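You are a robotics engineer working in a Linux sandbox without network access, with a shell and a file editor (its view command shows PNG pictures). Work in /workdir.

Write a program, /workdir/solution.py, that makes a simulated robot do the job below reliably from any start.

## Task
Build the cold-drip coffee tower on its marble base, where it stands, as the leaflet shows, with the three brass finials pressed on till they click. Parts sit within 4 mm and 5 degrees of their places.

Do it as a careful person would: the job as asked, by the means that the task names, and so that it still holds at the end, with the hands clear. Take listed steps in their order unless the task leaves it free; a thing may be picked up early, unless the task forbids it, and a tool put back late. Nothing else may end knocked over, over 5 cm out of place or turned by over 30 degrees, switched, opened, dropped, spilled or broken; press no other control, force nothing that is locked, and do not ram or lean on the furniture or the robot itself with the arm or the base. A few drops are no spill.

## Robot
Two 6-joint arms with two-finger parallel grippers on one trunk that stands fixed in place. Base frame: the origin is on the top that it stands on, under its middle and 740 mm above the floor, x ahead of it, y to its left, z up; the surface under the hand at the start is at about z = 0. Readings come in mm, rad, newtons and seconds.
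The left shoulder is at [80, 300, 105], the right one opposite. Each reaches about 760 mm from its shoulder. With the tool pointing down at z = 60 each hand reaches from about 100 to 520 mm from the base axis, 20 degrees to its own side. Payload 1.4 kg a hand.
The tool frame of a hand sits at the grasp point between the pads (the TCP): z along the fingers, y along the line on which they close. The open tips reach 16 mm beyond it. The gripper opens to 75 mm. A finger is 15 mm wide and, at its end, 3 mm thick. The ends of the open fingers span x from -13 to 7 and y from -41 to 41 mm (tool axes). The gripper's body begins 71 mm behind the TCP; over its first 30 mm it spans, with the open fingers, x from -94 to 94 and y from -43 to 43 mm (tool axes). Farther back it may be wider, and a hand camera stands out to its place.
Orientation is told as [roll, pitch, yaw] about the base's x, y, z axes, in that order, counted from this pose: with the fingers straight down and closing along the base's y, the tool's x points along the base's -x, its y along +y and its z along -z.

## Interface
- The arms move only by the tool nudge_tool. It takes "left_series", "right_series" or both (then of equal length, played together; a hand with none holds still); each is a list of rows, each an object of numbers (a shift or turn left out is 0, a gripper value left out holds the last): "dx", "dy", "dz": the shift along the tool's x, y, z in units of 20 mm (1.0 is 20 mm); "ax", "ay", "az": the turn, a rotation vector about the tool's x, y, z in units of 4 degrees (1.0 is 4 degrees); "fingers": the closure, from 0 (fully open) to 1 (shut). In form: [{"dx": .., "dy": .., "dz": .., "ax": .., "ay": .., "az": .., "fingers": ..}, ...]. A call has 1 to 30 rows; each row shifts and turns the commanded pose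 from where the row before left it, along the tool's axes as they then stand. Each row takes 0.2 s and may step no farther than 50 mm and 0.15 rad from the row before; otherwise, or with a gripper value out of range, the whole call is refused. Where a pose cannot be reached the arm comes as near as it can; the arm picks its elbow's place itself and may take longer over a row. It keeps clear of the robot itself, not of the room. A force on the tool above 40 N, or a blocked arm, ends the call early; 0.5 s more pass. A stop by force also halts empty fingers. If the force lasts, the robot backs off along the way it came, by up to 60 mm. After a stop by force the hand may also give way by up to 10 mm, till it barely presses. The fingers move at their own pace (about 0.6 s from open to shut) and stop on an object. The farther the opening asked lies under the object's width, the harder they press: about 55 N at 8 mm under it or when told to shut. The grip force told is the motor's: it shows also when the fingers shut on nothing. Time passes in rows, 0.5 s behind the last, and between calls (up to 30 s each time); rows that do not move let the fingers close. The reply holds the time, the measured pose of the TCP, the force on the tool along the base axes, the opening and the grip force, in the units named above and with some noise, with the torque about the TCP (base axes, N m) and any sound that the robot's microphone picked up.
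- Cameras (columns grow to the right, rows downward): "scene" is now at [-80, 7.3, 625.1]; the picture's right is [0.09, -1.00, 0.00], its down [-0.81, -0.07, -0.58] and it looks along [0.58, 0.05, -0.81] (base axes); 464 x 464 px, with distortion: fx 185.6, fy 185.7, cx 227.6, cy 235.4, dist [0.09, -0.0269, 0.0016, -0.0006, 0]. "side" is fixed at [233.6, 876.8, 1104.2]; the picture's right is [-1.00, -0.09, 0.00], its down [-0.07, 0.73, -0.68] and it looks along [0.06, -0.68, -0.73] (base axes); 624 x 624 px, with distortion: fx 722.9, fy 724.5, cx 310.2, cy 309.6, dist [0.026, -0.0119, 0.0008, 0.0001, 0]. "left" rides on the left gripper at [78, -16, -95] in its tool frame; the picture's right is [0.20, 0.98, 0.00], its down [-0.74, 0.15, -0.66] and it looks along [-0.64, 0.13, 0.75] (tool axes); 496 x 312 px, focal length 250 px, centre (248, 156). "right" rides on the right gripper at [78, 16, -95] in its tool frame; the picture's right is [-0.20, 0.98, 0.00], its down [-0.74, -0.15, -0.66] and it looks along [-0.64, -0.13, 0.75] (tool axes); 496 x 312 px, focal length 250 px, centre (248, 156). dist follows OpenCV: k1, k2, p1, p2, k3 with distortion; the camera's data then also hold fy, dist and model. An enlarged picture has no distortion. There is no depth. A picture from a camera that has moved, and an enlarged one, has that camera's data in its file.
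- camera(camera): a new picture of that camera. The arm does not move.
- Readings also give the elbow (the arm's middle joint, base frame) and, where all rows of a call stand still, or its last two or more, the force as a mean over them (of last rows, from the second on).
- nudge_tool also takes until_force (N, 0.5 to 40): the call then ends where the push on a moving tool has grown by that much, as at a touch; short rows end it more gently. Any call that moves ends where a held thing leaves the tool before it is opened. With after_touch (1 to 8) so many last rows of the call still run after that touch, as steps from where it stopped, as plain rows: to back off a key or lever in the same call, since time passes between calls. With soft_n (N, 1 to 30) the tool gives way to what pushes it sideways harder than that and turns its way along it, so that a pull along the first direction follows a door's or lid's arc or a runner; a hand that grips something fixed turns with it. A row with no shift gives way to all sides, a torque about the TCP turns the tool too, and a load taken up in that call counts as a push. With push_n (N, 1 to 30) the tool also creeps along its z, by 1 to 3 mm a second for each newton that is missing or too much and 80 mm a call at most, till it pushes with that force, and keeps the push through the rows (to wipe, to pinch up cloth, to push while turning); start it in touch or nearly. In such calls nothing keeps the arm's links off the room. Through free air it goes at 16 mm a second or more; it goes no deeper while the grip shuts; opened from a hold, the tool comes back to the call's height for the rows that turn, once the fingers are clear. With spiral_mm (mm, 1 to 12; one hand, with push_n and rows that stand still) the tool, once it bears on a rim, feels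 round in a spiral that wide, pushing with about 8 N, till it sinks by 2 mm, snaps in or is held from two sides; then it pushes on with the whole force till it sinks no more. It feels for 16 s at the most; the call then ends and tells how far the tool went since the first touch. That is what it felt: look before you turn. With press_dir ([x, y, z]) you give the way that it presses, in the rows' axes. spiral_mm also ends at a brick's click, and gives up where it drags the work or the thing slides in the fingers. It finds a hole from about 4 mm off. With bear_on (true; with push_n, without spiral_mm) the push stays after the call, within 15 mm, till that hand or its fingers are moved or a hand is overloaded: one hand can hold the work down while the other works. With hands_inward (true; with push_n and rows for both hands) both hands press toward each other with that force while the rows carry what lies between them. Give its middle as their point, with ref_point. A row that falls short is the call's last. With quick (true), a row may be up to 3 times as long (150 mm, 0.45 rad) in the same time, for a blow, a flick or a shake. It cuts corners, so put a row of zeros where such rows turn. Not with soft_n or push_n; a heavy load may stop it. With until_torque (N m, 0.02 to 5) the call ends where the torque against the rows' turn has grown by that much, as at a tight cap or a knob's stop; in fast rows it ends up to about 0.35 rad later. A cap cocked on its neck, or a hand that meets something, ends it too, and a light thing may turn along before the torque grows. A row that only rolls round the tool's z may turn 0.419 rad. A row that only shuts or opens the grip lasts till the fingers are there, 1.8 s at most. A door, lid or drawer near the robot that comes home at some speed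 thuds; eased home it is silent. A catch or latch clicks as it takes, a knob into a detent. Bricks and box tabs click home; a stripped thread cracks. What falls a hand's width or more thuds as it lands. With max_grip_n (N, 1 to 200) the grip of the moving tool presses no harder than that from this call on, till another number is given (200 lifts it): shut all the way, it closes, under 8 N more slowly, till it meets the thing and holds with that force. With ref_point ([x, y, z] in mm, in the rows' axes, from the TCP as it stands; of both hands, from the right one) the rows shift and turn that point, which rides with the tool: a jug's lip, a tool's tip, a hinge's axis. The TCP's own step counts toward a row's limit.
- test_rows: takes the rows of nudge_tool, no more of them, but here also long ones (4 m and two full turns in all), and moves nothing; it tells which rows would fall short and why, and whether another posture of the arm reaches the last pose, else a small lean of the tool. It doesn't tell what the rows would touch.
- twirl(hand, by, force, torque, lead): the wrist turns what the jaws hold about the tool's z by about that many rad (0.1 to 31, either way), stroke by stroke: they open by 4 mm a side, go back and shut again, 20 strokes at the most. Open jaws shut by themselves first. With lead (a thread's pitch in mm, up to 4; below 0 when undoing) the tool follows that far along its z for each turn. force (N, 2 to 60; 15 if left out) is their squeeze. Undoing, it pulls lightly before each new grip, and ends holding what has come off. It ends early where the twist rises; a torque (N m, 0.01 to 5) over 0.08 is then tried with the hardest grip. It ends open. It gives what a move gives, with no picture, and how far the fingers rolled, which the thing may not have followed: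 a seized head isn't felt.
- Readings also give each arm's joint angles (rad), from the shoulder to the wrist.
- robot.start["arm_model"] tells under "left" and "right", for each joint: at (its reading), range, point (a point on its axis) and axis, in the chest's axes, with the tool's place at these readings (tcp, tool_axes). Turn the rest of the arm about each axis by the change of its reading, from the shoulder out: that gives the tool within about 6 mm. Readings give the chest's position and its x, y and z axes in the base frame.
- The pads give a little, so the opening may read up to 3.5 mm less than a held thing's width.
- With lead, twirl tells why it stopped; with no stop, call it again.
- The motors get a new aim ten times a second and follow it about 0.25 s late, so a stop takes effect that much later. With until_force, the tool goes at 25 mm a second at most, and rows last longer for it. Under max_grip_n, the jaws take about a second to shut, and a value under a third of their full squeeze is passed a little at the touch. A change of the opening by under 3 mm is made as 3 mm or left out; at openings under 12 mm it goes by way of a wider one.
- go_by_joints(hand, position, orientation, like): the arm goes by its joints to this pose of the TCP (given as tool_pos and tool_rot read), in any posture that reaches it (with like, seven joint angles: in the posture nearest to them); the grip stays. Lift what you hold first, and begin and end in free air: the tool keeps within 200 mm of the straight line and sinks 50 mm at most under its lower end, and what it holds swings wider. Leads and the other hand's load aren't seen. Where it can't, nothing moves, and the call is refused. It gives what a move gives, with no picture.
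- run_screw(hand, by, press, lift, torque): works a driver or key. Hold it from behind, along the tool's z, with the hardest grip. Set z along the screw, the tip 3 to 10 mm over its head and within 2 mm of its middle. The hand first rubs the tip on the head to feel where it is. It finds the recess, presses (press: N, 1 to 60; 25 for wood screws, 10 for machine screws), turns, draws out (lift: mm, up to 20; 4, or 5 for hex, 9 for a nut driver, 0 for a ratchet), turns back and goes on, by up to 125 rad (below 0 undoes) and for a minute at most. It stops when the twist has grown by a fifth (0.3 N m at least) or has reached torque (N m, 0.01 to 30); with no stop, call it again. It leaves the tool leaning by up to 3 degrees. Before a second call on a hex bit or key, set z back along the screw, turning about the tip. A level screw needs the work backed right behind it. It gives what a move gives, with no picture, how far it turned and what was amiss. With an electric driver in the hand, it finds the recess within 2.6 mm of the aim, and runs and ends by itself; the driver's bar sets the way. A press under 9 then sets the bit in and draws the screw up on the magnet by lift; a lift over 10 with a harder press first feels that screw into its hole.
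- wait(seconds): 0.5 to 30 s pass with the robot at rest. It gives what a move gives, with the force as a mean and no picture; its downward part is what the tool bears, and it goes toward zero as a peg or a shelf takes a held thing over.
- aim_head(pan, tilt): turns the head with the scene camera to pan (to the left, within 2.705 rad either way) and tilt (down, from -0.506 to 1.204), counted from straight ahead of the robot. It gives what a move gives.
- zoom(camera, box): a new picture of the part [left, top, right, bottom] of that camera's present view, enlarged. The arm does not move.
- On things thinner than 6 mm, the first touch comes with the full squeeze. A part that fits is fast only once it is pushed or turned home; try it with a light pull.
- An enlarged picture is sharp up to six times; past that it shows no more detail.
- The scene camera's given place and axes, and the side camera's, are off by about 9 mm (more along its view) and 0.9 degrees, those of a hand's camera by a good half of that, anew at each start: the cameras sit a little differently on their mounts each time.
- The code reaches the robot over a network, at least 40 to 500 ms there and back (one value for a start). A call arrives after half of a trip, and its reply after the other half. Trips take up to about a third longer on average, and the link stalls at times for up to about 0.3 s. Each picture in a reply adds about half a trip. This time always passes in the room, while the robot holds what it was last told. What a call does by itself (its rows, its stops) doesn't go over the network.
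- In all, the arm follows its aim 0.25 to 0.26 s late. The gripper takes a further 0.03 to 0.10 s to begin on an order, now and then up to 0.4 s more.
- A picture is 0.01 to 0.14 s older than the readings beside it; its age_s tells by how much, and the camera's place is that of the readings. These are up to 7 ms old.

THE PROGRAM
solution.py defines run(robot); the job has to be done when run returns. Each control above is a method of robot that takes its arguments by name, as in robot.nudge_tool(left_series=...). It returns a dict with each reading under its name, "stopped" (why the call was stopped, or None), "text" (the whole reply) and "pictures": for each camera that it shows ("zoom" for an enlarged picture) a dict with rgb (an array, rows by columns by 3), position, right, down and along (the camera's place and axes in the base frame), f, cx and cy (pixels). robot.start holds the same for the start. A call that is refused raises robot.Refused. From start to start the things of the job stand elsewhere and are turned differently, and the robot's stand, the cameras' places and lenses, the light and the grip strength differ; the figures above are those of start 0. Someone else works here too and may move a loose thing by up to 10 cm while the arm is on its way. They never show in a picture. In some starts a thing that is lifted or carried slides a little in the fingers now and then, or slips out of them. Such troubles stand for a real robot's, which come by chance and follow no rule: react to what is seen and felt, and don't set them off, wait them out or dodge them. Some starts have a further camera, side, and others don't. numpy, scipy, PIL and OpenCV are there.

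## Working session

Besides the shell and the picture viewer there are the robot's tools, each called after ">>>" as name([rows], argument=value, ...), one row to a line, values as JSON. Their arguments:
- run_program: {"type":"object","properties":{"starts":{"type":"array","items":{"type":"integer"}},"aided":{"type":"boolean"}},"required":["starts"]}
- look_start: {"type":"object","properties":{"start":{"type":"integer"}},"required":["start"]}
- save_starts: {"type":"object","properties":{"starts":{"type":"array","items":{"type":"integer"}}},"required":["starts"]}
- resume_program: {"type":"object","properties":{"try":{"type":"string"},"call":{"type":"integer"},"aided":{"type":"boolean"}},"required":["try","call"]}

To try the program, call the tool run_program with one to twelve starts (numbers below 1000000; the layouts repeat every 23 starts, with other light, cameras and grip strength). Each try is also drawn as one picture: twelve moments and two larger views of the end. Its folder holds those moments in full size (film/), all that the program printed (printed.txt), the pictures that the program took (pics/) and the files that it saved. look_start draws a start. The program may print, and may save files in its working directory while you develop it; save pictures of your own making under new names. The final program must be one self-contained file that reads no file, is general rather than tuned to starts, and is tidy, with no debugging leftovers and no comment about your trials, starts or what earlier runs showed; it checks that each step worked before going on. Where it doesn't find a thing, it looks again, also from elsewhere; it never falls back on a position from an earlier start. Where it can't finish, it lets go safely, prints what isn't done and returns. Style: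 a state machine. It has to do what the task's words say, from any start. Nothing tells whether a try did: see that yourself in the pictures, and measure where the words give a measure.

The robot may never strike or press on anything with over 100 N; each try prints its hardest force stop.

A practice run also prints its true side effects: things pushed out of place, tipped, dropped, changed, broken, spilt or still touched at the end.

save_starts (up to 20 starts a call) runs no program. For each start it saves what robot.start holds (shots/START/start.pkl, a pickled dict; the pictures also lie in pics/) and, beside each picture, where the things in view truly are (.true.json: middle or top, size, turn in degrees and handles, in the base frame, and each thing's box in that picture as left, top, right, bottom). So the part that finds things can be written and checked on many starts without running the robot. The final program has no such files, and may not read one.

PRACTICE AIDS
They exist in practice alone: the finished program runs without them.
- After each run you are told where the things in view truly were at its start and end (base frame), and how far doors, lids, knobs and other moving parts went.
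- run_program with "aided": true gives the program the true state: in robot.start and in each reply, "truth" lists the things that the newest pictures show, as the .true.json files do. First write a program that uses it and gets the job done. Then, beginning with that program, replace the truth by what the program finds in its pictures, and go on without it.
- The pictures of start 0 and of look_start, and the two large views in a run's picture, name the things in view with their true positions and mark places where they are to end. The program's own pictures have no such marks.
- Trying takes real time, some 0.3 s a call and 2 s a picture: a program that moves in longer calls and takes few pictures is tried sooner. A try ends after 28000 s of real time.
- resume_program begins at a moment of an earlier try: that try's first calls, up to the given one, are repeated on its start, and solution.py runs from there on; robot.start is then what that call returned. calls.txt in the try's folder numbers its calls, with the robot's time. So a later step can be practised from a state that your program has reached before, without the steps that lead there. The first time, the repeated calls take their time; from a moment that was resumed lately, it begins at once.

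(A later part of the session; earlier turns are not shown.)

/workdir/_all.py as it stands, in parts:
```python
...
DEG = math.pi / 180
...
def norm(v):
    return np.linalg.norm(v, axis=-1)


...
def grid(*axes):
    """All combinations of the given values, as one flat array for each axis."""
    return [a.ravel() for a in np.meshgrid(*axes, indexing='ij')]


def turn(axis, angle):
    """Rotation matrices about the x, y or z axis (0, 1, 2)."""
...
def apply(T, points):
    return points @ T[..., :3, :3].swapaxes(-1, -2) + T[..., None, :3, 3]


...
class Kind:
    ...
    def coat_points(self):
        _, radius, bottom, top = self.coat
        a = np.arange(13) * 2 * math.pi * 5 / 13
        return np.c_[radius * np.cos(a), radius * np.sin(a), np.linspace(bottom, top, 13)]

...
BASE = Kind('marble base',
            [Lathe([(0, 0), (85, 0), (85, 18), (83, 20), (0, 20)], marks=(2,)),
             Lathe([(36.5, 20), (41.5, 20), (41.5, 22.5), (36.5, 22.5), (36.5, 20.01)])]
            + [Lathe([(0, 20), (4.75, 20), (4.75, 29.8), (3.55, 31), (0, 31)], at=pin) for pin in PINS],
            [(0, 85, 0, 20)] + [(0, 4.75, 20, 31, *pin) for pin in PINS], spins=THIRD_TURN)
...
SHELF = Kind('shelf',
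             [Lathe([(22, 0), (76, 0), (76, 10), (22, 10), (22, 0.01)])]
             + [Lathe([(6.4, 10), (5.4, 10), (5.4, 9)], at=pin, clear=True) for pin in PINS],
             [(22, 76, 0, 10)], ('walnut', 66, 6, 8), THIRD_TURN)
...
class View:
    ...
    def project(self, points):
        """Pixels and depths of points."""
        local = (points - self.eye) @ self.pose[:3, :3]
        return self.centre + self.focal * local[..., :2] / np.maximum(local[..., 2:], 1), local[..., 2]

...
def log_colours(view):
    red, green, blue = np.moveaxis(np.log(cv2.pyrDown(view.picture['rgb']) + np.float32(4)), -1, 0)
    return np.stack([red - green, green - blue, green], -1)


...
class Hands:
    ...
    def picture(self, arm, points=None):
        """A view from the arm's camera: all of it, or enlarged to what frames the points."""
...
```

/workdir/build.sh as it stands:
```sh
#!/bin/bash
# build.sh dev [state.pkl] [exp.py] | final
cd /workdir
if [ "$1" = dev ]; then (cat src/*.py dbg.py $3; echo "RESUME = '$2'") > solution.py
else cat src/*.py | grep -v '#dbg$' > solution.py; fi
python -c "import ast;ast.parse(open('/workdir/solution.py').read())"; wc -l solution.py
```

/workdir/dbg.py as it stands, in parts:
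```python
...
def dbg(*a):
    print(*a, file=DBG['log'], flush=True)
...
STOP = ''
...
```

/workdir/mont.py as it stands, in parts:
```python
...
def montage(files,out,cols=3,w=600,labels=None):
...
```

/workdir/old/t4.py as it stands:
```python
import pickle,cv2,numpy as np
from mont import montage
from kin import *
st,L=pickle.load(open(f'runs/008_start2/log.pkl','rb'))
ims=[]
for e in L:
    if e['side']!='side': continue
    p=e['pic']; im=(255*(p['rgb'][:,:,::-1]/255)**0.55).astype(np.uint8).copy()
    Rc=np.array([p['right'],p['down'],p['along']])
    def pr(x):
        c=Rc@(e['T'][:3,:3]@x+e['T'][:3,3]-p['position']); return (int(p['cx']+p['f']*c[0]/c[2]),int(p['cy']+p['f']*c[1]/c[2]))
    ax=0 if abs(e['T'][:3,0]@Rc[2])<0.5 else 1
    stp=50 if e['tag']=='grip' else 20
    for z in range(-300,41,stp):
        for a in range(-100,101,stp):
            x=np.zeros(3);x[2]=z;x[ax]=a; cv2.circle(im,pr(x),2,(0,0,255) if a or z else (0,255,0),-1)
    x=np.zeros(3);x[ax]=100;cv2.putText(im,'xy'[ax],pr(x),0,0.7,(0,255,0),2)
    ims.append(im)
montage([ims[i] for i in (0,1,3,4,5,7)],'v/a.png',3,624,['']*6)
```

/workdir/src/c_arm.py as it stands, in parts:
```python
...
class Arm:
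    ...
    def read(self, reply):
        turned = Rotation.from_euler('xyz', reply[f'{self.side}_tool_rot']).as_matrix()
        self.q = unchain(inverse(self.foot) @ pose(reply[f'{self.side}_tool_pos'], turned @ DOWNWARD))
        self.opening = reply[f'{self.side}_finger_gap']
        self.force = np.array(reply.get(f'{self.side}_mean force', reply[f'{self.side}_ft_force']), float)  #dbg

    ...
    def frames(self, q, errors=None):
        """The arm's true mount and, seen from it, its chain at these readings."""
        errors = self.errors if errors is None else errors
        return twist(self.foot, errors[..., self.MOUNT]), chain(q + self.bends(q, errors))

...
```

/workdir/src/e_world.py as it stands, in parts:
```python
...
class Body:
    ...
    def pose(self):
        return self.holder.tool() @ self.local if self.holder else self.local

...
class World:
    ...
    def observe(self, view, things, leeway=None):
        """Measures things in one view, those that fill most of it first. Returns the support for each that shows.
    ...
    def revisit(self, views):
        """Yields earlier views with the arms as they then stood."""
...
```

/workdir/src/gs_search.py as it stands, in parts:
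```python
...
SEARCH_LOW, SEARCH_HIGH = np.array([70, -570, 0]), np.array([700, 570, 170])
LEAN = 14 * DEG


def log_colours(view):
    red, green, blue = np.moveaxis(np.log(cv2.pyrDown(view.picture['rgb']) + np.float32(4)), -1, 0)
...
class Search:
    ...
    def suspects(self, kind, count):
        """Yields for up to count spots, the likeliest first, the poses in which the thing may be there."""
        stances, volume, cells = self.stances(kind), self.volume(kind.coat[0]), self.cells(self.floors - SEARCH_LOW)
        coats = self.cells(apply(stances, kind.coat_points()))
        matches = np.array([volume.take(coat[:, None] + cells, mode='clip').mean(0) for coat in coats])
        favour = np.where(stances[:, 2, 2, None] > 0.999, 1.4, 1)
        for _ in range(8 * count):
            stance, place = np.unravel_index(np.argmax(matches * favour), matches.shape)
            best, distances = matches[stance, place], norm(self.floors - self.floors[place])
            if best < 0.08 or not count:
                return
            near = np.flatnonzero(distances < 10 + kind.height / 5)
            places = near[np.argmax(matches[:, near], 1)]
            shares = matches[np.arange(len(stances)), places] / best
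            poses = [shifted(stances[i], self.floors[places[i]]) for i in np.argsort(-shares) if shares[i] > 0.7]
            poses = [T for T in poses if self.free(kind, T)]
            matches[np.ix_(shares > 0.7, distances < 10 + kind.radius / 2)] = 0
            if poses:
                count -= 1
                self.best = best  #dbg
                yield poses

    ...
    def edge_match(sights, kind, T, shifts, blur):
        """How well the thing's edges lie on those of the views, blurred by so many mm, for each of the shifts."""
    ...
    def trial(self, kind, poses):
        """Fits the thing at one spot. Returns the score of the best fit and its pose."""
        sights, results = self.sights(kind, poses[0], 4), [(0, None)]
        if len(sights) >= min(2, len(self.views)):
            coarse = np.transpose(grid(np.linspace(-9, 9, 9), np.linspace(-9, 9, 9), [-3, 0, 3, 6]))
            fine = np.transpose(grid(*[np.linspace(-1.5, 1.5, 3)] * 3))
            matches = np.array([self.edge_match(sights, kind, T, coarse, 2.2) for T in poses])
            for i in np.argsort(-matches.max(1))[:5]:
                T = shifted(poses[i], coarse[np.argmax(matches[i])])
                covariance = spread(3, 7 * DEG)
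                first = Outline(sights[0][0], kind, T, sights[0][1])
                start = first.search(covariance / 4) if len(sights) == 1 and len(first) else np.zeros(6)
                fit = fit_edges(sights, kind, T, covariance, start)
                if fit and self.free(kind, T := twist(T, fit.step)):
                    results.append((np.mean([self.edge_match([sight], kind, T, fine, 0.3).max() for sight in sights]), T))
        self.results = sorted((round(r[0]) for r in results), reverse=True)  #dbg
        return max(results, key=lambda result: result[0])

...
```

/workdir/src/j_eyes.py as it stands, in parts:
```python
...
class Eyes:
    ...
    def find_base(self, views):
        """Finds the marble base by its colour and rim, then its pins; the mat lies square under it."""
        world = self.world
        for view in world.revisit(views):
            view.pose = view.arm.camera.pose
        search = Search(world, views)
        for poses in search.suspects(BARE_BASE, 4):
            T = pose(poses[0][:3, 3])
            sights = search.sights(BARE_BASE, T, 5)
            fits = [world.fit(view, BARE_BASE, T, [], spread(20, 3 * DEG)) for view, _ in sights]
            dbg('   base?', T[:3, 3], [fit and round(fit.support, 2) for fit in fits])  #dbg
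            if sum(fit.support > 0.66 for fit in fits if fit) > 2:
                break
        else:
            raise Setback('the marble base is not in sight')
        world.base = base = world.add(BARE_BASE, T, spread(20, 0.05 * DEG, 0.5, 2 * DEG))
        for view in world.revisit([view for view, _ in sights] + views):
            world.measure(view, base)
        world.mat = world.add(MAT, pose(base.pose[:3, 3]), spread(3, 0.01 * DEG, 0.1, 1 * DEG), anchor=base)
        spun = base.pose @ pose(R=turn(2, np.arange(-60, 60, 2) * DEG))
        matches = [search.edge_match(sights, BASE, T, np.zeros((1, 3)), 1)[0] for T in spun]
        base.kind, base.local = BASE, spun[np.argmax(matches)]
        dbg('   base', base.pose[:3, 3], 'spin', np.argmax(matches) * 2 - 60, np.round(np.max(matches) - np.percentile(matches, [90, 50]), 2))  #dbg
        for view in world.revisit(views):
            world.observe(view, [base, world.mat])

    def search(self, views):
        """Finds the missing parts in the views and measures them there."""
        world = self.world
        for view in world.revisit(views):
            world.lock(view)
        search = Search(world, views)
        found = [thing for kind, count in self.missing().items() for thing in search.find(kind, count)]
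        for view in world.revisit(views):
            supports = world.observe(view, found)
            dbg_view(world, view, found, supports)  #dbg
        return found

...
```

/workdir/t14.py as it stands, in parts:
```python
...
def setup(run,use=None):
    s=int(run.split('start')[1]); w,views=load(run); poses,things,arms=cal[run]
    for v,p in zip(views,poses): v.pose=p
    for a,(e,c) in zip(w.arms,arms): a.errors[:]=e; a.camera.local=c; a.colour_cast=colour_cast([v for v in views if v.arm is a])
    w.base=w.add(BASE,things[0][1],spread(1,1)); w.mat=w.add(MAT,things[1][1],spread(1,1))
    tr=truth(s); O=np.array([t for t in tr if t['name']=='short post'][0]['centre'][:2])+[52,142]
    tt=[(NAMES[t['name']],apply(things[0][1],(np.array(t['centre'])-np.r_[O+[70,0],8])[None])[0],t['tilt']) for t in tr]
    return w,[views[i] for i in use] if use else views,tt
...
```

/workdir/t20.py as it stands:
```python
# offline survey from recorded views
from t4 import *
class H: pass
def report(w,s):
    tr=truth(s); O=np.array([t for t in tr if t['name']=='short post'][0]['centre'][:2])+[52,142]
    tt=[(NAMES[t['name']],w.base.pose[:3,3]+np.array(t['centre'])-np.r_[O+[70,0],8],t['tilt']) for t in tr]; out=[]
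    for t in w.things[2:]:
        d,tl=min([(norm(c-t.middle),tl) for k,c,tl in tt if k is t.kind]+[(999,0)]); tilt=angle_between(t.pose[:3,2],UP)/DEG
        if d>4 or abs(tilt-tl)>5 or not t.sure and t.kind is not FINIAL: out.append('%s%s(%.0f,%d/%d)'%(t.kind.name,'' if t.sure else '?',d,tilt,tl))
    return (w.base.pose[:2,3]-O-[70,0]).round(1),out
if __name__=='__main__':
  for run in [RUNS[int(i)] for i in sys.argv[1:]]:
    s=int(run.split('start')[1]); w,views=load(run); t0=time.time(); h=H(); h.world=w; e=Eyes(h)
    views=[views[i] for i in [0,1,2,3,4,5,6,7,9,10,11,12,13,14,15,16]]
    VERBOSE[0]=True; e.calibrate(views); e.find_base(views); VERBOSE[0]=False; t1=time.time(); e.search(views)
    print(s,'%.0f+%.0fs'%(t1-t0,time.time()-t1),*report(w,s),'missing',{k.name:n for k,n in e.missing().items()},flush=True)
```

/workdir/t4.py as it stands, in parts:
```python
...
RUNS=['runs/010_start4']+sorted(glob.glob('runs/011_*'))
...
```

```bash
cd /workdir && python - <<'EOF'
p='/workdir/src/j_eyes.py'; s=open(p).read()
old=s[s.index("        spun = base.pose"):s.index("    def search(self")]
new='''        for view in world.revisit(views):
            world.observe(view, [base, world.mat])
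        spun = base.pose @ pose(R=turn(2, np.arange(-60, 60, 2) * DEG))
        matches = [sum(search.edge_match([sight], BASE, T, FINE_SHIFTS, 1).max() for sight in sights) for T in spun]
        base.kind, base.local = BASE, spun[np.argmax(matches)]
        dbg('   base', base.pose[:3, 3], 'spin', np.argmax(matches) * 2 - 60, np.round(np.max(matches) - np.percentile(matches, [90, 50]), 2))  #dbg
        for view in world.revisit(view for view, _ in sights):
            world.observe(view, [base, world.mat])

'''
s=s.replace(old,new); open(p,'w').write(s)
p='/workdir/src/gs_search.py'; s=open(p).read()
s=s.replace('''            coarse = np.transpose(grid(np.linspace(-9, 9, 9), np.linspace(-9, 9, 9), [-3, 0, 3, 6]))
            fine = np.transpose(grid(*[np.linspace(-1.5, 1.5, 3)] * 3))
''','').replace('T, coarse,','T, COARSE_SHIFTS,').replace('coarse[np','COARSE_SHIFTS[np').replace('T, fine,','T, FINE_SHIFTS,')
s=s.replace("LEAN = 14 * DEG\n","""LEAN = 14 * DEG
COARSE_SHIFTS = np.transpose(grid(np.linspace(-9, 9, 9), np.linspace(-9, 9, 9), [-3, 0, 3, 6]))
FINE_SHIFTS = np.transpose(grid(*[np.linspace(-1.5, 1.5, 3)] * 3))
""")
open(p,'w').write(s)
EOF
sed -i 's/VERBOSE\[0\]=False; t1/VERBOSE[0]=bool(os.environ.get("V")); t1/' t20.py
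export OMP_NUM_THREADS=1; (python t20.py 1 5 > /tmp/a.txt 2>&1 &) ; V=1 python t20.py 3 0 2>&1 | cut -c1-170| tail -70; sleep 5; cat /tmp/a.txt
```

```text
   base? [424.  30.   8.] [np.float64(0.79), np.float64(0.73), np.float64(0.85), np.float64(0.81), np.float64(0.79)]
   base [426.02  56.69   7.79] spin 0 [31.25 33.67]
   trial shelf [24, 18, 17, 17, 17, 0] colour 0.52 (array([ 359., -218.,   26.]), array([0.01, 0.01, 1.  ]))
   trial shelf [3, 2, 2, 2, 0] colour 0.15 (array([253., 261.,   2.]), array([-0.04,  0.01,  1.  ]))
   trial shelf [3, 2, 2, 2, 2, 0] colour 0.14 (array([ 453., -312.,   18.]), array([-0.01,  0.01,  1.  ]))
   trial shelf [3, 3, 3, 3, 0] colour 0.14 (array([275., 251.,   4.]), array([ 0.04, -0.05,  1.  ]))
   trial shelf [4, 3, 3, 0] colour 0.13 (array([253., 262.,   0.]), array([-0.05,  0.04,  1.  ]))
   trial water tank [26, 26, 26, 25, 14, 0] colour 0.56 (array([ 507., -104.,   67.]), array([-0.01,  0.  ,  1.  ]))
   trial brew cup [21, 21, 21, 20, 18, 0] colour 0.43 (array([503., 314.,  58.]), array([-0.  , -0.02,  1.  ]))
   trial long post [24, 16, 13, 9, 8, 0] colour 0.72 (array([412., 199.,  78.]), array([ 0.01, -0.  ,  1.  ]))
   trial long post [26, 18, 9, 7, 5, 0] colour 0.70 (array([357., 198.,  79.]), array([ 0.01, -0.  ,  1.  ]))
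   trial long post [27, 17, 11, 11, 10, 0] colour 0.66 (array([302., 197.,  80.]), array([ 0.01, -0.  ,  1.  ]))
   trial short post [24, 17, 17, 15, 11, 0] colour 0.73 (array([414., -85.,  71.]), array([0.01, 0.  , 1.  ]))
   trial short post [23, 18, 14, 12, 8, 0] colour 0.69 (array([359., -87.,  72.]), array([0.01, 0.01, 1.  ]))
   trial short post [29, 20, 14, 13, 12, 0] colour 0.63 (array([306., -87.,  73.]), array([0.01, 0.  , 1.  ]))
   trial carafe [24, 20, 18, 15, 15, 0] colour 0.29 (array([502., 219.,  53.]), array([ 0.04, -0.01,  1.  ]))
   trial lid [21, 21, 21, 20, 13, 0] colour 0.59 (array([ 626., -205.,   12.]), array([-0.02, -0.02,  1.  ]))
   trial filter disc [23, 23, 23, 23, 23, 0] colour 0.56 (array([490., 421.,  33.]), array([-0.01, -0.01,  1.  ]))
   trial drip screen [15, 15, 15, 15, 14, 0] colour 0.42 (array([ 510., -283.,   15.]), array([-0.02,  0.03,  1.  ]))
   trial drip screen [15, 14, 13, 11, 6, 0] colour 0.33 (array([ 502., -283.,   20.]), array([-0.12,  0.04,  0.99]))
   trial drip screen [3, 3, 3, 0] colour 0.30 (array([ 329., -118.,   26.]), array([-0.09, -0.16,  0.98]))
   trial drip screen [15, 15, 14, 12, 7, 0] colour 0.27 (array([ 504., -281.,   19.]), array([-0.09,  0.08,  0.99]))
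   trial finial [14, 14, 14, 13, 11, 0] colour 0.74 (array([224., -57.,  13.]), array([-0.04, -0.98,  0.17]))
   trial finial [14, 14, 14, 12, 11, 0] colour 0.67 (array([216., 231.,  13.]), array([-0.45,  0.88,  0.18]))
   trial finial [17, 17, 16, 16, 16, 0] colour 0.67 (array([235., 172.,  13.]), array([-0.93,  0.33,  0.15]))
   trial finial [12, 9, 9, 9, 8, 0] colour 0.38 (array([224., -56.,  14.]), array([-0.06, -0.99,  0.13]))
   trial finial [14, 13, 13, 11, 11, 0] colour 0.38 (array([235., 172.,  10.]), array([-0.99,  0.15,  0.06]))
   trial finial [15, 14, 14, 11, 10, 0] colour 0.34 (array([216., 231.,  13.]), array([-0.45,  0.88,  0.16]))
13 14+69s [-3.9  6.7] ['shelf(4,0/0)', 'water tank(4,0/0)', 'lid(8,1/0)', 'filter disc(5,0/0)', 'drip screen?(6,6/0)', 'finial?(231,81/84)'] missing {'shelf': 1}
   base? [388.  96.   8.] [np.float64(0.79), np.float64(0.83), np.float64(0.76), np.float64(0.83), np.float64(0.78)]
   base [386.19 105.57   7.85] spin 0 [30.61 33.78]
   trial shelf [26, 26, 20, 20, 20, 0] colour 0.50 (array([ 318., -168.,   25.]), array([0., 0., 1.]))
   trial shelf [17, 14, 13, 13, 13, 0] colour 0.33 (array([315., 377.,  25.]), array([ 0.01, -0.  ,  1.  ]))
   trial shelf [6, 5, 5, 5, 5, 0] colour 0.17 (array([ 442., -194.,    5.]), array([ 0.04, -0.06,  1.  ]))
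   trial shelf [5, 4, 4, 4, 0] colour 0.15 (array([439., -96.,  19.]), array([0.01, 0.02, 1.  ]))
   trial shelf [4, 4, 0] colour 0.14 (array([ 444., -146.,   10.]), array([-0.02, -0.  ,  1.  ]))
   trial water tank [24, 24, 23, 12, 0] colour 0.52 (array([466., -55.,  67.]), array([-0.  ,  0.01,  1.  ]))
   trial brew cup [23, 22, 22, 21, 21, 0] colour 0.44 (array([464., 362.,  58.]), array([ 0., -0.,  1.]))
   trial long post [23, 22, 16, 13, 12, 0] colour 0.66 (array([372., 248.,  79.]), array([ 0., -0.,  1.]))
   trial long post [27, 19, 11, 9, 9, 0] colour 0.63 (array([264., 247.,  79.]), array([ 0.01, -0.  ,  1.  ]))
   trial long post [20, 18, 9, 8, 7, 0] colour 0.52 (array([330., 239.,  79.]), array([ 0.18, -0.12,  0.98]))
   trial short post [30, 22, 18, 15, 10, 0] colour 0.74 (array([373., -37.,  71.]), array([0.01, 0.  , 1.  ]))
   trial short post [27, 19, 11, 9, 7, 0] colour 0.69 (array([265., -37.,  72.]), array([0., 0., 1.]))
   trial short post [28, 21, 13, 11, 8, 0] colour 0.67 (array([319., -37.,  71.]), array([0.01, 0.  , 1.  ]))
   trial carafe [21, 17, 16, 15, 15, 0] colour 0.27 (array([464., 267.,  54.]), array([ 0.03, -0.01,  1.  ]))
   trial lid [23, 23, 23, 23, 23, 0] colour 0.66 (array([ 489., -139.,   21.]), array([-0.03, -0.02,  1.  ]))
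   trial filter disc [0] colour 0.42 False
   trial filter disc [13, 7, 5, 4, 2, 0] colour 0.29 (array([498., 468.,  25.]), array([-0.01, -0.01,  1.  ]))
   trial filter disc [7, 7, 7, 6, 5, 0] colour 0.38 (array([436., 448.,  20.]), array([-0.88, -0.15, -0.45]))
   trial filter disc [7, 6, 6, 3, 2, 0] colour 0.37 (array([419., 437.,  31.]), array([-0.09, -0.02, -1.  ]))
   trial drip screen [16, 16, 16, 16, 15, 0] colour 0.39 (array([ 467., -234.,   17.]), array([-0.02,  0.01,  1.  ]))
   trial drip screen [4, 4, 4, 0] colour 0.28 (array([460., -87.,  24.]), array([0.25, 0.13, 0.96]))
   trial drip screen [8, 8, 7, 7, 7, 0] colour 0.27 (array([ 74., 226.,  16.]), array([ 0.37, -0.1 ,  0.93]))
   trial drip screen [12, 11, 11, 8, 7, 0] colour 0.27 (array([ 458., -237.,   23.]), array([-0.14,  0.09,  0.99]))
   trial finial [14, 14, 14, 9, 8, 0] colour 0.75 (array([208., -99.,  12.]), array([-0.84, -0.51,  0.17]))
   trial finial [16, 16, 16, 16, 11, 0] colour 0.72 (array([189., 119.,  12.]), array([-0.58,  0.8 ,  0.16]))
   trial finial [11, 10, 10, 10, 9, 0] colour 0.56 (array([212., 272.,   6.]), array([0.94, 0.27, 0.19]))
   trial finial [16, 16, 16, 13, 12, 0] colour 0.47 (array([208., -99.,  12.]), array([-0.84, -0.52,  0.13]))
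   trial finial [11, 11, 10, 9, 9, 0] colour 0.40 (array([208., 272.,  10.]), array([-0.26,  0.25,  0.93]))
   trial finial [12, 11, 11, 10, 9, 0] colour 0.28 (array([189., 117.,  11.]), array([ 0.5 , -0.82, -0.29]))
4 13+63s [6.6 4.7] ['shelf?(1,0/0)', 'lid(5,1/0)', 'filter disc?(15,0/0)', 'drip screen?(4,2/0)', 'finial?(220,82/84)'] missing {'finial': 1}
   base? [418.  48.   8.] [np.float64(0.78), np.float64(0.78), np.float64(0.85), np.float64(0.8), np.float64(0.75)]
   base [434.97  50.89   7.77] spin 0 [27.92 31.05]
0 14+67s [4.9 0.2] ['lid(6,0/0)', 'filter disc(4,0/0)', 'drip screen?(4,4/0)', 'finial?(278,81/84)'] missing {}
   base? [358. 108.   8.] [np.float64(0.83), np.float64(0.76), np.float64(0.82), np.float64(0.78), np.float64(0.77)]
   base [384.95  99.63   7.79] spin 0 [33.87 36.19]
18 12+58s [ 5.1 -0.6] ['lid(6,0/0)', 'filter disc?(4,0/0)', 'drip screen?(3,1/0)', 'finial?(121,82/85)'] missing {}
```

```bash
cd /workdir && cat > t21.py <<'EOF'
from t14 import *
ims=[]
for i in (3,0,4):
    w,views,tt=setup(RUNS[i]); 
    for K,c,_ in tt:
        if K is SHELF and c[1]>0:
            T=pose(c-[0,0,5]); pts=apply(T,SHELF.coat_points()+[0,0,3])
            vs=sorted(views,key=lambda v:-v.frames(pts).sum()*1000+norm(v.eye-c))[:3]
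            for v in vs:
                lc=log_colours(v)-v.arm.colour_cast; px,_=v.project(pts[v.frames(pts)]); px=(px/2).astype(int)
                print(RUNS[i],v.arm.side,np.median(lc[px[:,1],px[:,0]],0),v.arm.colour_cast); ims.append(v.picture['rgb'][::-1,::-1,::-1].copy())
montage(ims,'v/m1.png',3,450)
EOF
python t21.py
```

```text
runs/011_start13 left [ 0.28  0.2  -0.63] [0.01 0.03 4.94]
runs/011_start13 left [ 0.04  0.02 -0.99] [0.01 0.03 4.94]
runs/011_start13 left [ 0.24  0.16 -0.69] [0.01 0.03 4.94]
runs/010_start4 left [ 0.04  0.08 -1.17] [-0.    0.04  4.64]
runs/010_start4 left [ 0.2   0.13 -0.67] [-0.    0.04  4.64]
runs/010_start4 right [ 0.23  0.21 -0.48] [-0.01  0.01  4.67]
runs/011_start15 left [ 0.27  0.2  -0.62] [-0.01  0.03  4.59]
runs/011_start15 left [ 0.2   0.13 -0.38] [-0.01  0.03  4.59]
runs/011_start15 left [ 0.01  0.01 -1.09] [-0.01  0.03  4.59]
```

View /workdir/v/m1.png

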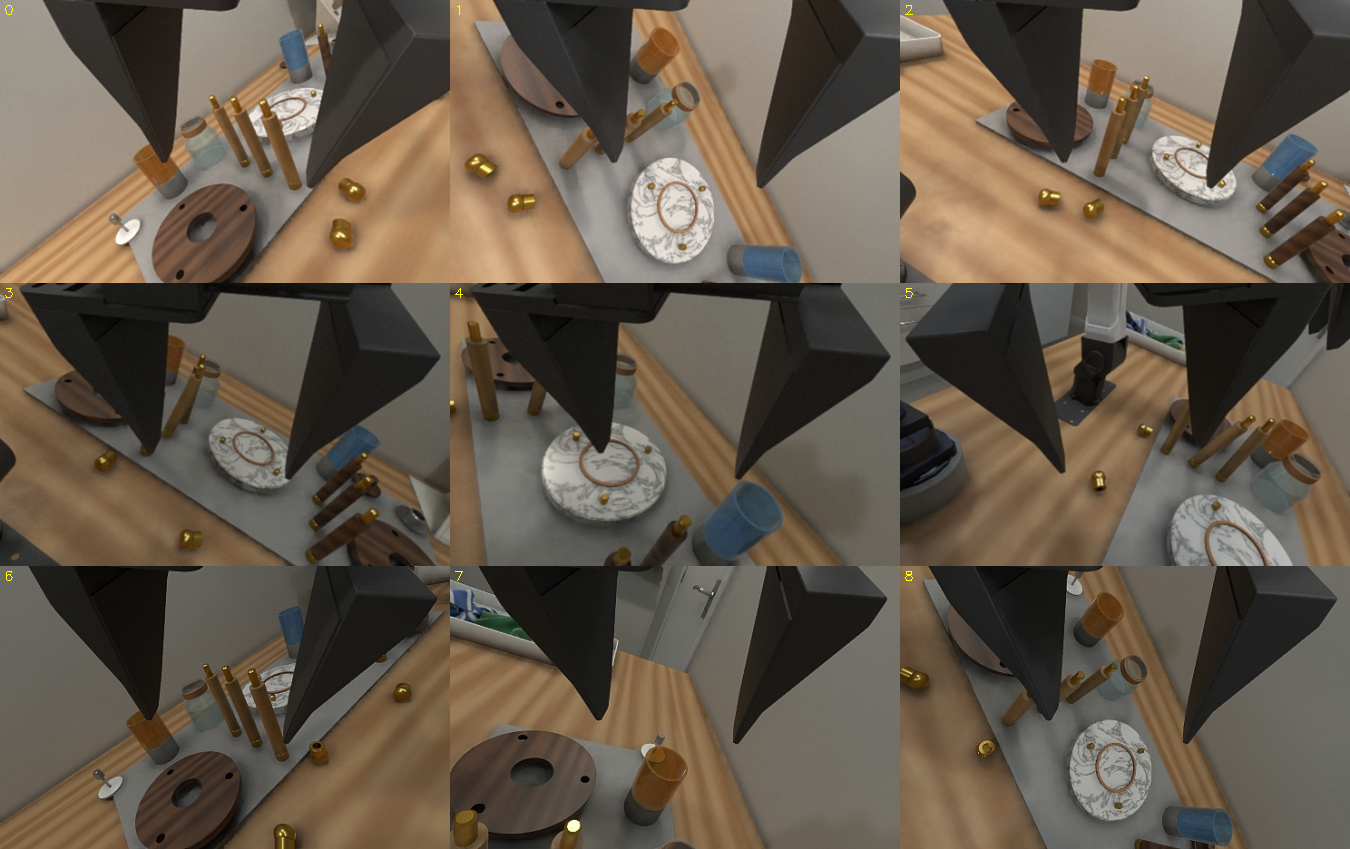

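```bash
cd /workdir && sed -i 's/norm(self.floors - self.floors\[place\])/norm((self.floors - self.floors[place]) * [1, 1, 6])/' src/gs_search.py && export OMP_NUM_THREADS=1; (python t20.py 7 > /tmp/a.txt 2>&1 &) ; V=1 python t20.py 3 2>&1 | cut -c1-170| grep -E "shelf|missing"; cat /tmp/a.txt | tail -1
./build.sh dev
```

```text
   trial shelf [24, 18, 17, 17, 17, 0] colour 0.52 (array([ 359., -218.,   26.]), array([0.01, 0.01, 1.  ]))
   trial shelf [20, 17, 17, 16, 16, 0] colour 0.46 (array([353., 329.,  25.]), array([ 0.01, -0.  ,  1.  ]))
13 15+60s [-3.9  6.8] ['shelf(4,0/0)', 'water tank(4,0/0)', 'lid(8,1/0)', 'filter disc(5,0/0)', 'drip screen?(6,6/0)', 'finial?(231,81/84)'] missing {}
2246 solution.py
```

>>> run_program(starts=[2,5])

```text
start 2: the program ran to its end; ended at 1649 s after 927 calls; force stops 0; side effects: none; picture: runs/017_start2/film.png
truly, at the start (base frame, mm): long post middle [308.0, 142.0, 79.0], turned -90.0 degrees; short post middle [308.0, -142.0, 71.0], turned -90.0 degrees; long post middle [362.0, 142.0, 79.0], turned -90.0 degrees; short post middle [362.0, -142.0, 71.0], turned -90.0 degrees; long post middle [416.0, 142.0, 79.0], turned -90.0 degrees; short post middle [416.0, -142.0, 71.0], turned -90.0 degrees; round shelf middle [360.0, 272.0, 25.0], turned -90.0 degrees; round shelf middle [360.0, -272.0, 25.0], turned -90.0 degrees; carafe middle [508.0, 160.0, 54.0], turned -90.0 degrees; brew cup middle [508.0, 255.0, 59.0], turned -90.0 degrees; water tank middle [508.0, -160.0, 68.0], turned -90.0 degrees; filter disc middle [501.0, 368.0, 32.0], turned -177.0 degrees; drip screen middle [508.0, -338.0, 19.0], turned -90.0 degrees; tank lid middle [546.0, -244.0, 25.0], turned 28.0 degrees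; brass finial middle [206.0, 136.0, 11.0], turned -160.0 degrees; brass finial middle [231.0, 50.0, 11.0], turned -172.0 degrees
truly, at the end (base frame, mm): long post middle [492.0, 0.0, 99.0], turned -89.0 degrees; short post middle [492.0, 0.0, 221.0], turned -76.0 degrees; long post middle [399.0, -54.0, 99.0], turned -90.0 degrees; short post middle [399.0, 54.0, 221.0], turned -89.0 degrees; long post middle [399.0, 54.0, 99.0], turned -105.0 degrees; short post middle [399.0, -53.0, 221.0], turned -59.0 degrees; round shelf middle [430.0, 0.0, 153.0], turned -90.0 degrees; round shelf middle [430.0, 0.0, 268.0], turned -90.0 degrees; carafe middle [430.0, 0.0, 74.0], turned -52.0 degrees; water tank middle [430.0, 0.0, 295.0], turned -64.0 degrees; drip screen middle [431.0, 0.0, 222.0], turned 15.0 degrees; tank lid middle [430.0, 1.0, 359.0], turned 88.0 degrees; brass finial middle [492.0, 0.0, 286.0], turned 106.0 degrees; brass finial middle [399.0, -53.0, 286.0], turned -88.0 degrees; brass finial middle [399.0, 54.0, 286.0], turned 103.0 degrees; marble base middle [430.0, 0.0, 24.0], turned -90.0 degrees
carafe: the part does not go into its place
carafe: the part is not in its place
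long post 1: the part does not go into its place
water tank: the part is not in its place
water tank: the part is not in its place
lid: the part does not go into its place
The tower is built.

start 5: the program ran to its end; ended at 1748 s after 907 calls; force stops 0; side effects: none; picture: runs/017_start5/film.png
truly, at the start (base frame, mm): long post middle [308.0, 142.0, 79.0], turned -90.0 degrees; short post middle [308.0, -142.0, 71.0], turned -90.0 degrees; long post middle [362.0, 142.0, 79.0], turned -90.0 degrees; short post middle [362.0, -142.0, 71.0], turned -90.0 degrees; long post middle [416.0, 142.0, 79.0], turned -90.0 degrees; short post middle [416.0, -142.0, 71.0], turned -90.0 degrees; round shelf middle [360.0, 272.0, 25.0], turned -90.0 degrees; round shelf middle [360.0, -272.0, 25.0], turned -90.0 degrees; carafe middle [508.0, 160.0, 54.0], turned -90.0 degrees; brew cup middle [508.0, 255.0, 59.0], turned -90.0 degrees; water tank middle [508.0, -160.0, 68.0], turned -90.0 degrees; filter disc middle [568.0, 378.0, 29.0], turned -139.0 degrees; drip screen middle [508.0, -338.0, 19.0], turned -90.0 degrees; tank lid middle [535.0, -248.0, 25.0], turned -159.0 degrees; brass finial middle [241.0, 85.0, 11.0], turned 52.0 degrees; brass finial middle [265.0, 3.0, 11.0], turned 169.0 degrees
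truly, at the end (base frame, mm): long post middle [492.0, 0.0, 99.0], turned -96.0 degrees; short post middle [492.0, 0.0, 221.0], turned -74.0 degrees; long post middle [399.0, -53.0, 99.0], turned -89.0 degrees; short post middle [399.0, 54.0, 221.0], turned -89.0 degrees; long post middle [399.0, 54.0, 99.0], turned -119.0 degrees; short post middle [399.0, -53.0, 221.0], turned -71.0 degrees; round shelf middle [430.0, 0.0, 153.0], turned -90.0 degrees; round shelf middle [430.0, 1.0, 268.0], turned -90.0 degrees; carafe middle [428.0, -1.0, 74.0], turned -60.0 degrees; brew cup middle [431.0, -1.0, 171.0], turned -120.0 degrees; water tank middle [430.0, 0.0, 295.0], turned -64.0 degrees; filter disc middle [430.0, -1.0, 186.0], turned 163.0 degrees; drip screen middle [431.0, 0.0, 222.0], turned 0.0 degrees; tank lid middle [429.0, 0.0, 359.0], turned -97.0 degrees; brass finial middle [399.0, 54.0, 286.0], turned 102.0 degrees; brass finial middle [399.0, -53.0, 286.0], turned -140.0 degrees
finial 3: no grasp serves
finial 3: no grasp serves
finial 3: no grasp serves
finial 3: no grasp serves
water tank: the part is not in its place
lid: the part does not go into its place
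The tower is built.
```

```bash
cd /workdir && cp -r src old/src_3 && cat > lg.sh <<'EOF'
#!/bin/bash
# lg.sh run 'from-regex' 'to-regex'
awk "/$2/{f=1} f{print} f&&/$3/&&!/$2/{exit}" runs/$1/log.txt | cut -c1-${W:-150}
EOF
chmod +x lg.sh; awk '/\[CHOOSE\]/{f=1} f' runs/017_start2/log.txt | awk '/^long post 3/{exit} {print}' | cut -c1-150 | grep -v "steer"
```

```text
[CHOOSE] t=124 cpu=69 call=56
[FIND] t=124 cpu=69 call=56
   v016 r lock 0.7 
   set_60 1
   trial drip screen [13, 9, 6, 4, 4, 0] colour 0.27 (array([ 511., -344.,   28.]), array([0.08, 0.05, 1.  ]))
   trial drip screen [30, 30, 30, 24, 18, 0] colour 0.21 (array([ 516., -339.,   18.]), array([0.02, 0.  , 1.  ]))
   v017 r lock None drip:0.78
[CHOOSE] t=162 cpu=72 call=60
[FIND] t=162 cpu=72 call=60
   v018 l lock 0.82 
   set_65 1
   trial finial [37, 37, 37, 14, 13, 0] colour 0.47 (array([212., 139.,  13.]), array([0.93, 0.35, 0.09]))
   v019 l lock None finial:0.84
[CHOOSE] t=174 cpu=74 call=65
[FIND] t=174 cpu=74 call=65
   v020 r lock 0.77 
   set_70 1
   trial finial [29, 28, 28, 14, 14, 0] colour 0.50 (array([213., -95.,  14.]), array([ 0.47, -0.88,  0.11]))
   v021 r lock None finial:0.78
[CHOOSE] t=184 cpu=76 call=70
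[FIND] t=184 cpu=76 call=70
   v022 l lock 0.76 
   set_75 1
   trial finial [26, 26, 26, 26, 26, 0] colour 0.45 (array([237.,  55.,  13.]), array([0.98, 0.16, 0.1 ]))
   v023 l lock None finial:0.80
[CHOOSE] t=198 cpu=79 call=75
carafe left cost 0.7 slant 45 from [516. 165.  53.] [ 0.01 -0.02  1.  ] rest False
[REACH] t=198 cpu=79 call=75
   v024 l lock 0.76 carafe:0.75 marble:0.78 brew:0.79 long:0.84
[GRASP] t=211 cpu=81 call=80
   v025 l lock 0.75 carafe:0.72
   gap 51.6 for 52.6
   v026 l lock 0.77 carafe:0.70
   in hand [-1.5  0.5 -1.3] [ 0.  -0.7 -0.1] gap 51.6
[CARRY] t=223 cpu=82 call=89
   v027 l lock 0.75 carafe:0.72 marble:0.72
   v028 r lock 0.72 marble:0.74 carafe:0.70
   offset [-3.3  5.1 16.3] [ 1.9  0.3 -0.3] F [-0.09  0.06 -0.72] doubt 0.65
[SEAT] t=235 cpu=84 call=95
   v029 l lock 0.72 carafe:0.72 marble:0.71
   v030 r lock 0.71 marble:0.72 carafe:0.75
   offset [-7.2 -7.1  9.5] [-2.3  2.3 -1.5] F [-0.36  0.04 -0.5 ] doubt 0.56
   push 0 reads [ 1.  -1.   3.3] [-0.2 -0.5  0.1] F [ 1.  -0.1  0.3]
   push 1.5 reads [-1.1  1.1  2.9] [0.3 0.2 0.3] F [ 1.1 -0.1 -0.8]
   push 3.0 reads [-1.4  1.6  2.5] [0.6 0.3 0.2] F [ 1.  -0.5  1.5]
   push 4.5 reads [-1.6  2.   2.2] [ 0.8  0.4 -0. ] F [ 0.6 -1.1  2.5]
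   push 6.0 reads [-1.3  1.9  1.8] [0.8 0.3 0. ] F [ 0.2 -0.7  4.1]
SETBACK carafe the part does not go into its place
[RECOVER] t=264 cpu=86 call=109
   v031 l lock 0.74 carafe:0.58
[CARRY] t=269 cpu=86 call=113
   v032 l lock 0.72 carafe:0.69 marble:0.71
   v033 r lock 0.74 marble:0.70 carafe:0.69
   offset [ 1.9  5.9 16.9] [ 2.3 -0.6 -0.2] F [ 0.42 -0.37 -0.6 ] doubt 0.64
[SEAT] t=284 cpu=89 call=120
   v034 l lock 0.71 carafe:0.69 marble:0.70
   v035 r lock 0.73 marble:0.69 carafe:0.72
   offset [ 0.  -2.4  9.6] [-0.2 -0.1 -1. ] F [ 0.52 -0.37 -0.87] doubt 0.28
   push 0 reads [ 0.2 -0.2  2.2] [-0.1 -0.1  0. ] F [-0.8  0.2 -1.5]
   push 0 reads [ 0.9 -0.8  0.8] [-0.3 -0.3  0.1] F [-0.9  0.3  0.5]
   v036 l lock 0.73 carafe:0.73 marble:0.69
   v037 r lock 0.72 marble:0.67 carafe:0.75
   offset [ 1.7  3.6 -1.1] [ 0.2 -0.1 -0.6] F [ 0.08 -0.27  1.04] doubt 0.96
SETBACK carafe the part is not in its place
[RECOVER] t=300 cpu=92 call=134
   v038 l lock 0.72 carafe:0.70
[CARRY] t=307 cpu=93 call=138
   v039 l lock 0.73 carafe:0.70 marble:0.72
   v040 r lock 0.74 marble:0.74 carafe:0.63
   offset [ 1.3  1.7 17. ] [-0.2 -0.2 -2.7] F [ 0.73 -0.48 -1.1 ] doubt 0.39
[SEAT] t=324 cpu=95 call=145
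   v041 l lock 0.72 carafe:0.73 marble:0.72
   v042 r lock 0.74 marble:0.72 carafe:0.60
   offset [-0.  -0.   9.4] [ 0.1  0.1 -3.2] F [ 0.28  0.14 -0.95] doubt 0.32
   push 0 reads [-0.4  0.1  0.7] [-0.  -0.   0.1] F [-0.6 -0.9 -0.6]
   v043 l lock 0.77 carafe:0.73 marble:0.71
   v044 r lock 0.73 marble:0.70 carafe:0.68
   offset [-0.2  0.6  0.2] [ 0.2 -0.1  0.3] F [ 0.66 -0.22 -1.16] doubt 0.36
[RELEASE] t=338 cpu=98 call=158
[CHECK] t=345 cpu=98 call=161
   v045 l lock 0.76 carafe:0.76 marble:0.62
   v046 r lock 0.68 marble:0.72 carafe:0.66
   offset [1.  0.4 0.1] [ 0.   0.4 -0. ] F [-0.7   0.41 -0.24] doubt 0.38
[CHOOSE] t=346 cpu=100 call=164
long post 1 left cost 1.1 slant 50 from [315. 145.  79.] [ 0.01 -0.    1.  ] rest False
[REACH] t=346 cpu=101 call=164
   v047 l lock 0.81 shelf:0.86 long:0.85 long:0.85 long:0.88
[GRASP] t=368 cpu=103 call=169
   v048 l lock 0.81 long:0.86
   gap 17.8 for 18.6
   v049 l lock 0.77 long:0.80
   in hand [ 1.4 -0.8 -1.6] [ 0.2 -1.  -0.3] gap 17.8
[CARRY] t=379 cpu=104 call=178
   v050 l lock 0.75 long:0.77
   v051 r lock 0.74 marble:0.73 long:0.88
   offset [-0.5 -2.  24.6] [0.2 0.9 0.1] F [ 0.05 -0.09 -0.44] doubt 0.61
[SEAT] t=395 cpu=106 call=184
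   v052 l lock 0.76 long:0.78
   v053 r lock 0.74 marble:0.72 long:0.88
   offset [-0.5  0.  15.9] [ 0.1  0.  -0.1] F [ 0.8  -0.68 -0.04] doubt 0.55
   push 0 reads [ 1.3 -0.9 13.4] [-0.2 -0.3 -0.1] F [ 0.6 -0.2 -0.3]
   push 1.5 reads [-4.1  2.9 10.4] [0.5 0.8 0. ] F [-0.7 -1.3  0.6]
   push 1.5 reads [-2.5  1.5 10.1] [0.2 0.5 0. ] F [-0.3  0.4 -0.1]
   push 3.0 reads [-2.8  1.8  9.7] [0.6 0.5 0.2] F [ 0.6 -0.2  2.6]
   push 4.5 reads [-3.3  1.8  9.3] [0.4 0.8 0.2] F [ 0.2 -0.5  3.6]
   push 6.0 reads [-3.3  2.1  8.9] [0.6 0.6 0.2] F [0.6 0.4 5.3]
SETBACK long post 1 the part does not go into its place
[RECOVER] t=426 cpu=107 call=198
   v054 l lock 0.76 long:0.77
[CARRY] t=431 cpu=108 call=202
   v055 l lock 0.76 long:0.76
   v056 r lock 0.71 marble:0.69 long:0.88
   offset [ 0.  -0.4 25.5] [ 0.2  0.1 -0.3] F [ 0.29 -0.27 -0.05] doubt 0.56
[SEAT] t=445 cpu=109 call=209
   v057 l lock 0.76 long:0.77
   v058 r lock 0.7 marble:0.64 long:0.87
   offset [-0.7 -0.2 17.7] [0.  0.1 0.1] F [ 0.92 -0.33 -0.22] doubt 0.50
   push 0 reads [ 1.3 -0.5 11.9] [-0.2 -0.2 -0.1] F [-0.5 -0.8  0.3]
   push 0 reads [ 0.1 -0.6  9.1] [-0.1 -0.2  0. ] F [ 0.6  0.  -0.3]
   push 0 reads [ 0.9 -0.7  8.8] [-0.2 -0.4  0. ] F [-0.7 -0.1  2.1]
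   push 1.5 reads [-0.4  0.3  5.5] [0.2 0.2 0. ] F [ 1.7 -0.8 -0.3]
   push 1.5 reads [-0.8  0.1  2.1] [0.3 0.3 0. ] F [ 0.9 -0.8 -0.7]
   push 1.5 reads [-0.7  0.1 -0.9] [0.2 0.2 0. ] F [ 1.4 -0.8  0.3]
   v059 l lock 0.73 long:0.72
   v060 r lock 0.71 marble:0.64 long:0.85
   offset [ 0.5  0.8 -0.9] [ 0.2 -0.1  0. ] F [-0.51 -0.05 -0.52] doubt 0.68
[RELEASE] t=472 cpu=112 call=226
[CHECK] t=478 cpu=112 call=229
   v061 l lock 0.71 long:0.87
   v062 r lock 0.74 long:0.87 marble:0.62
   offset [-0.1 -0.1 -0. ] [-0.   0.5 -0. ] F [ 1.1  -0.47  0.22] doubt 0.46
[CHOOSE] t=480 cpu=113 call=232
```

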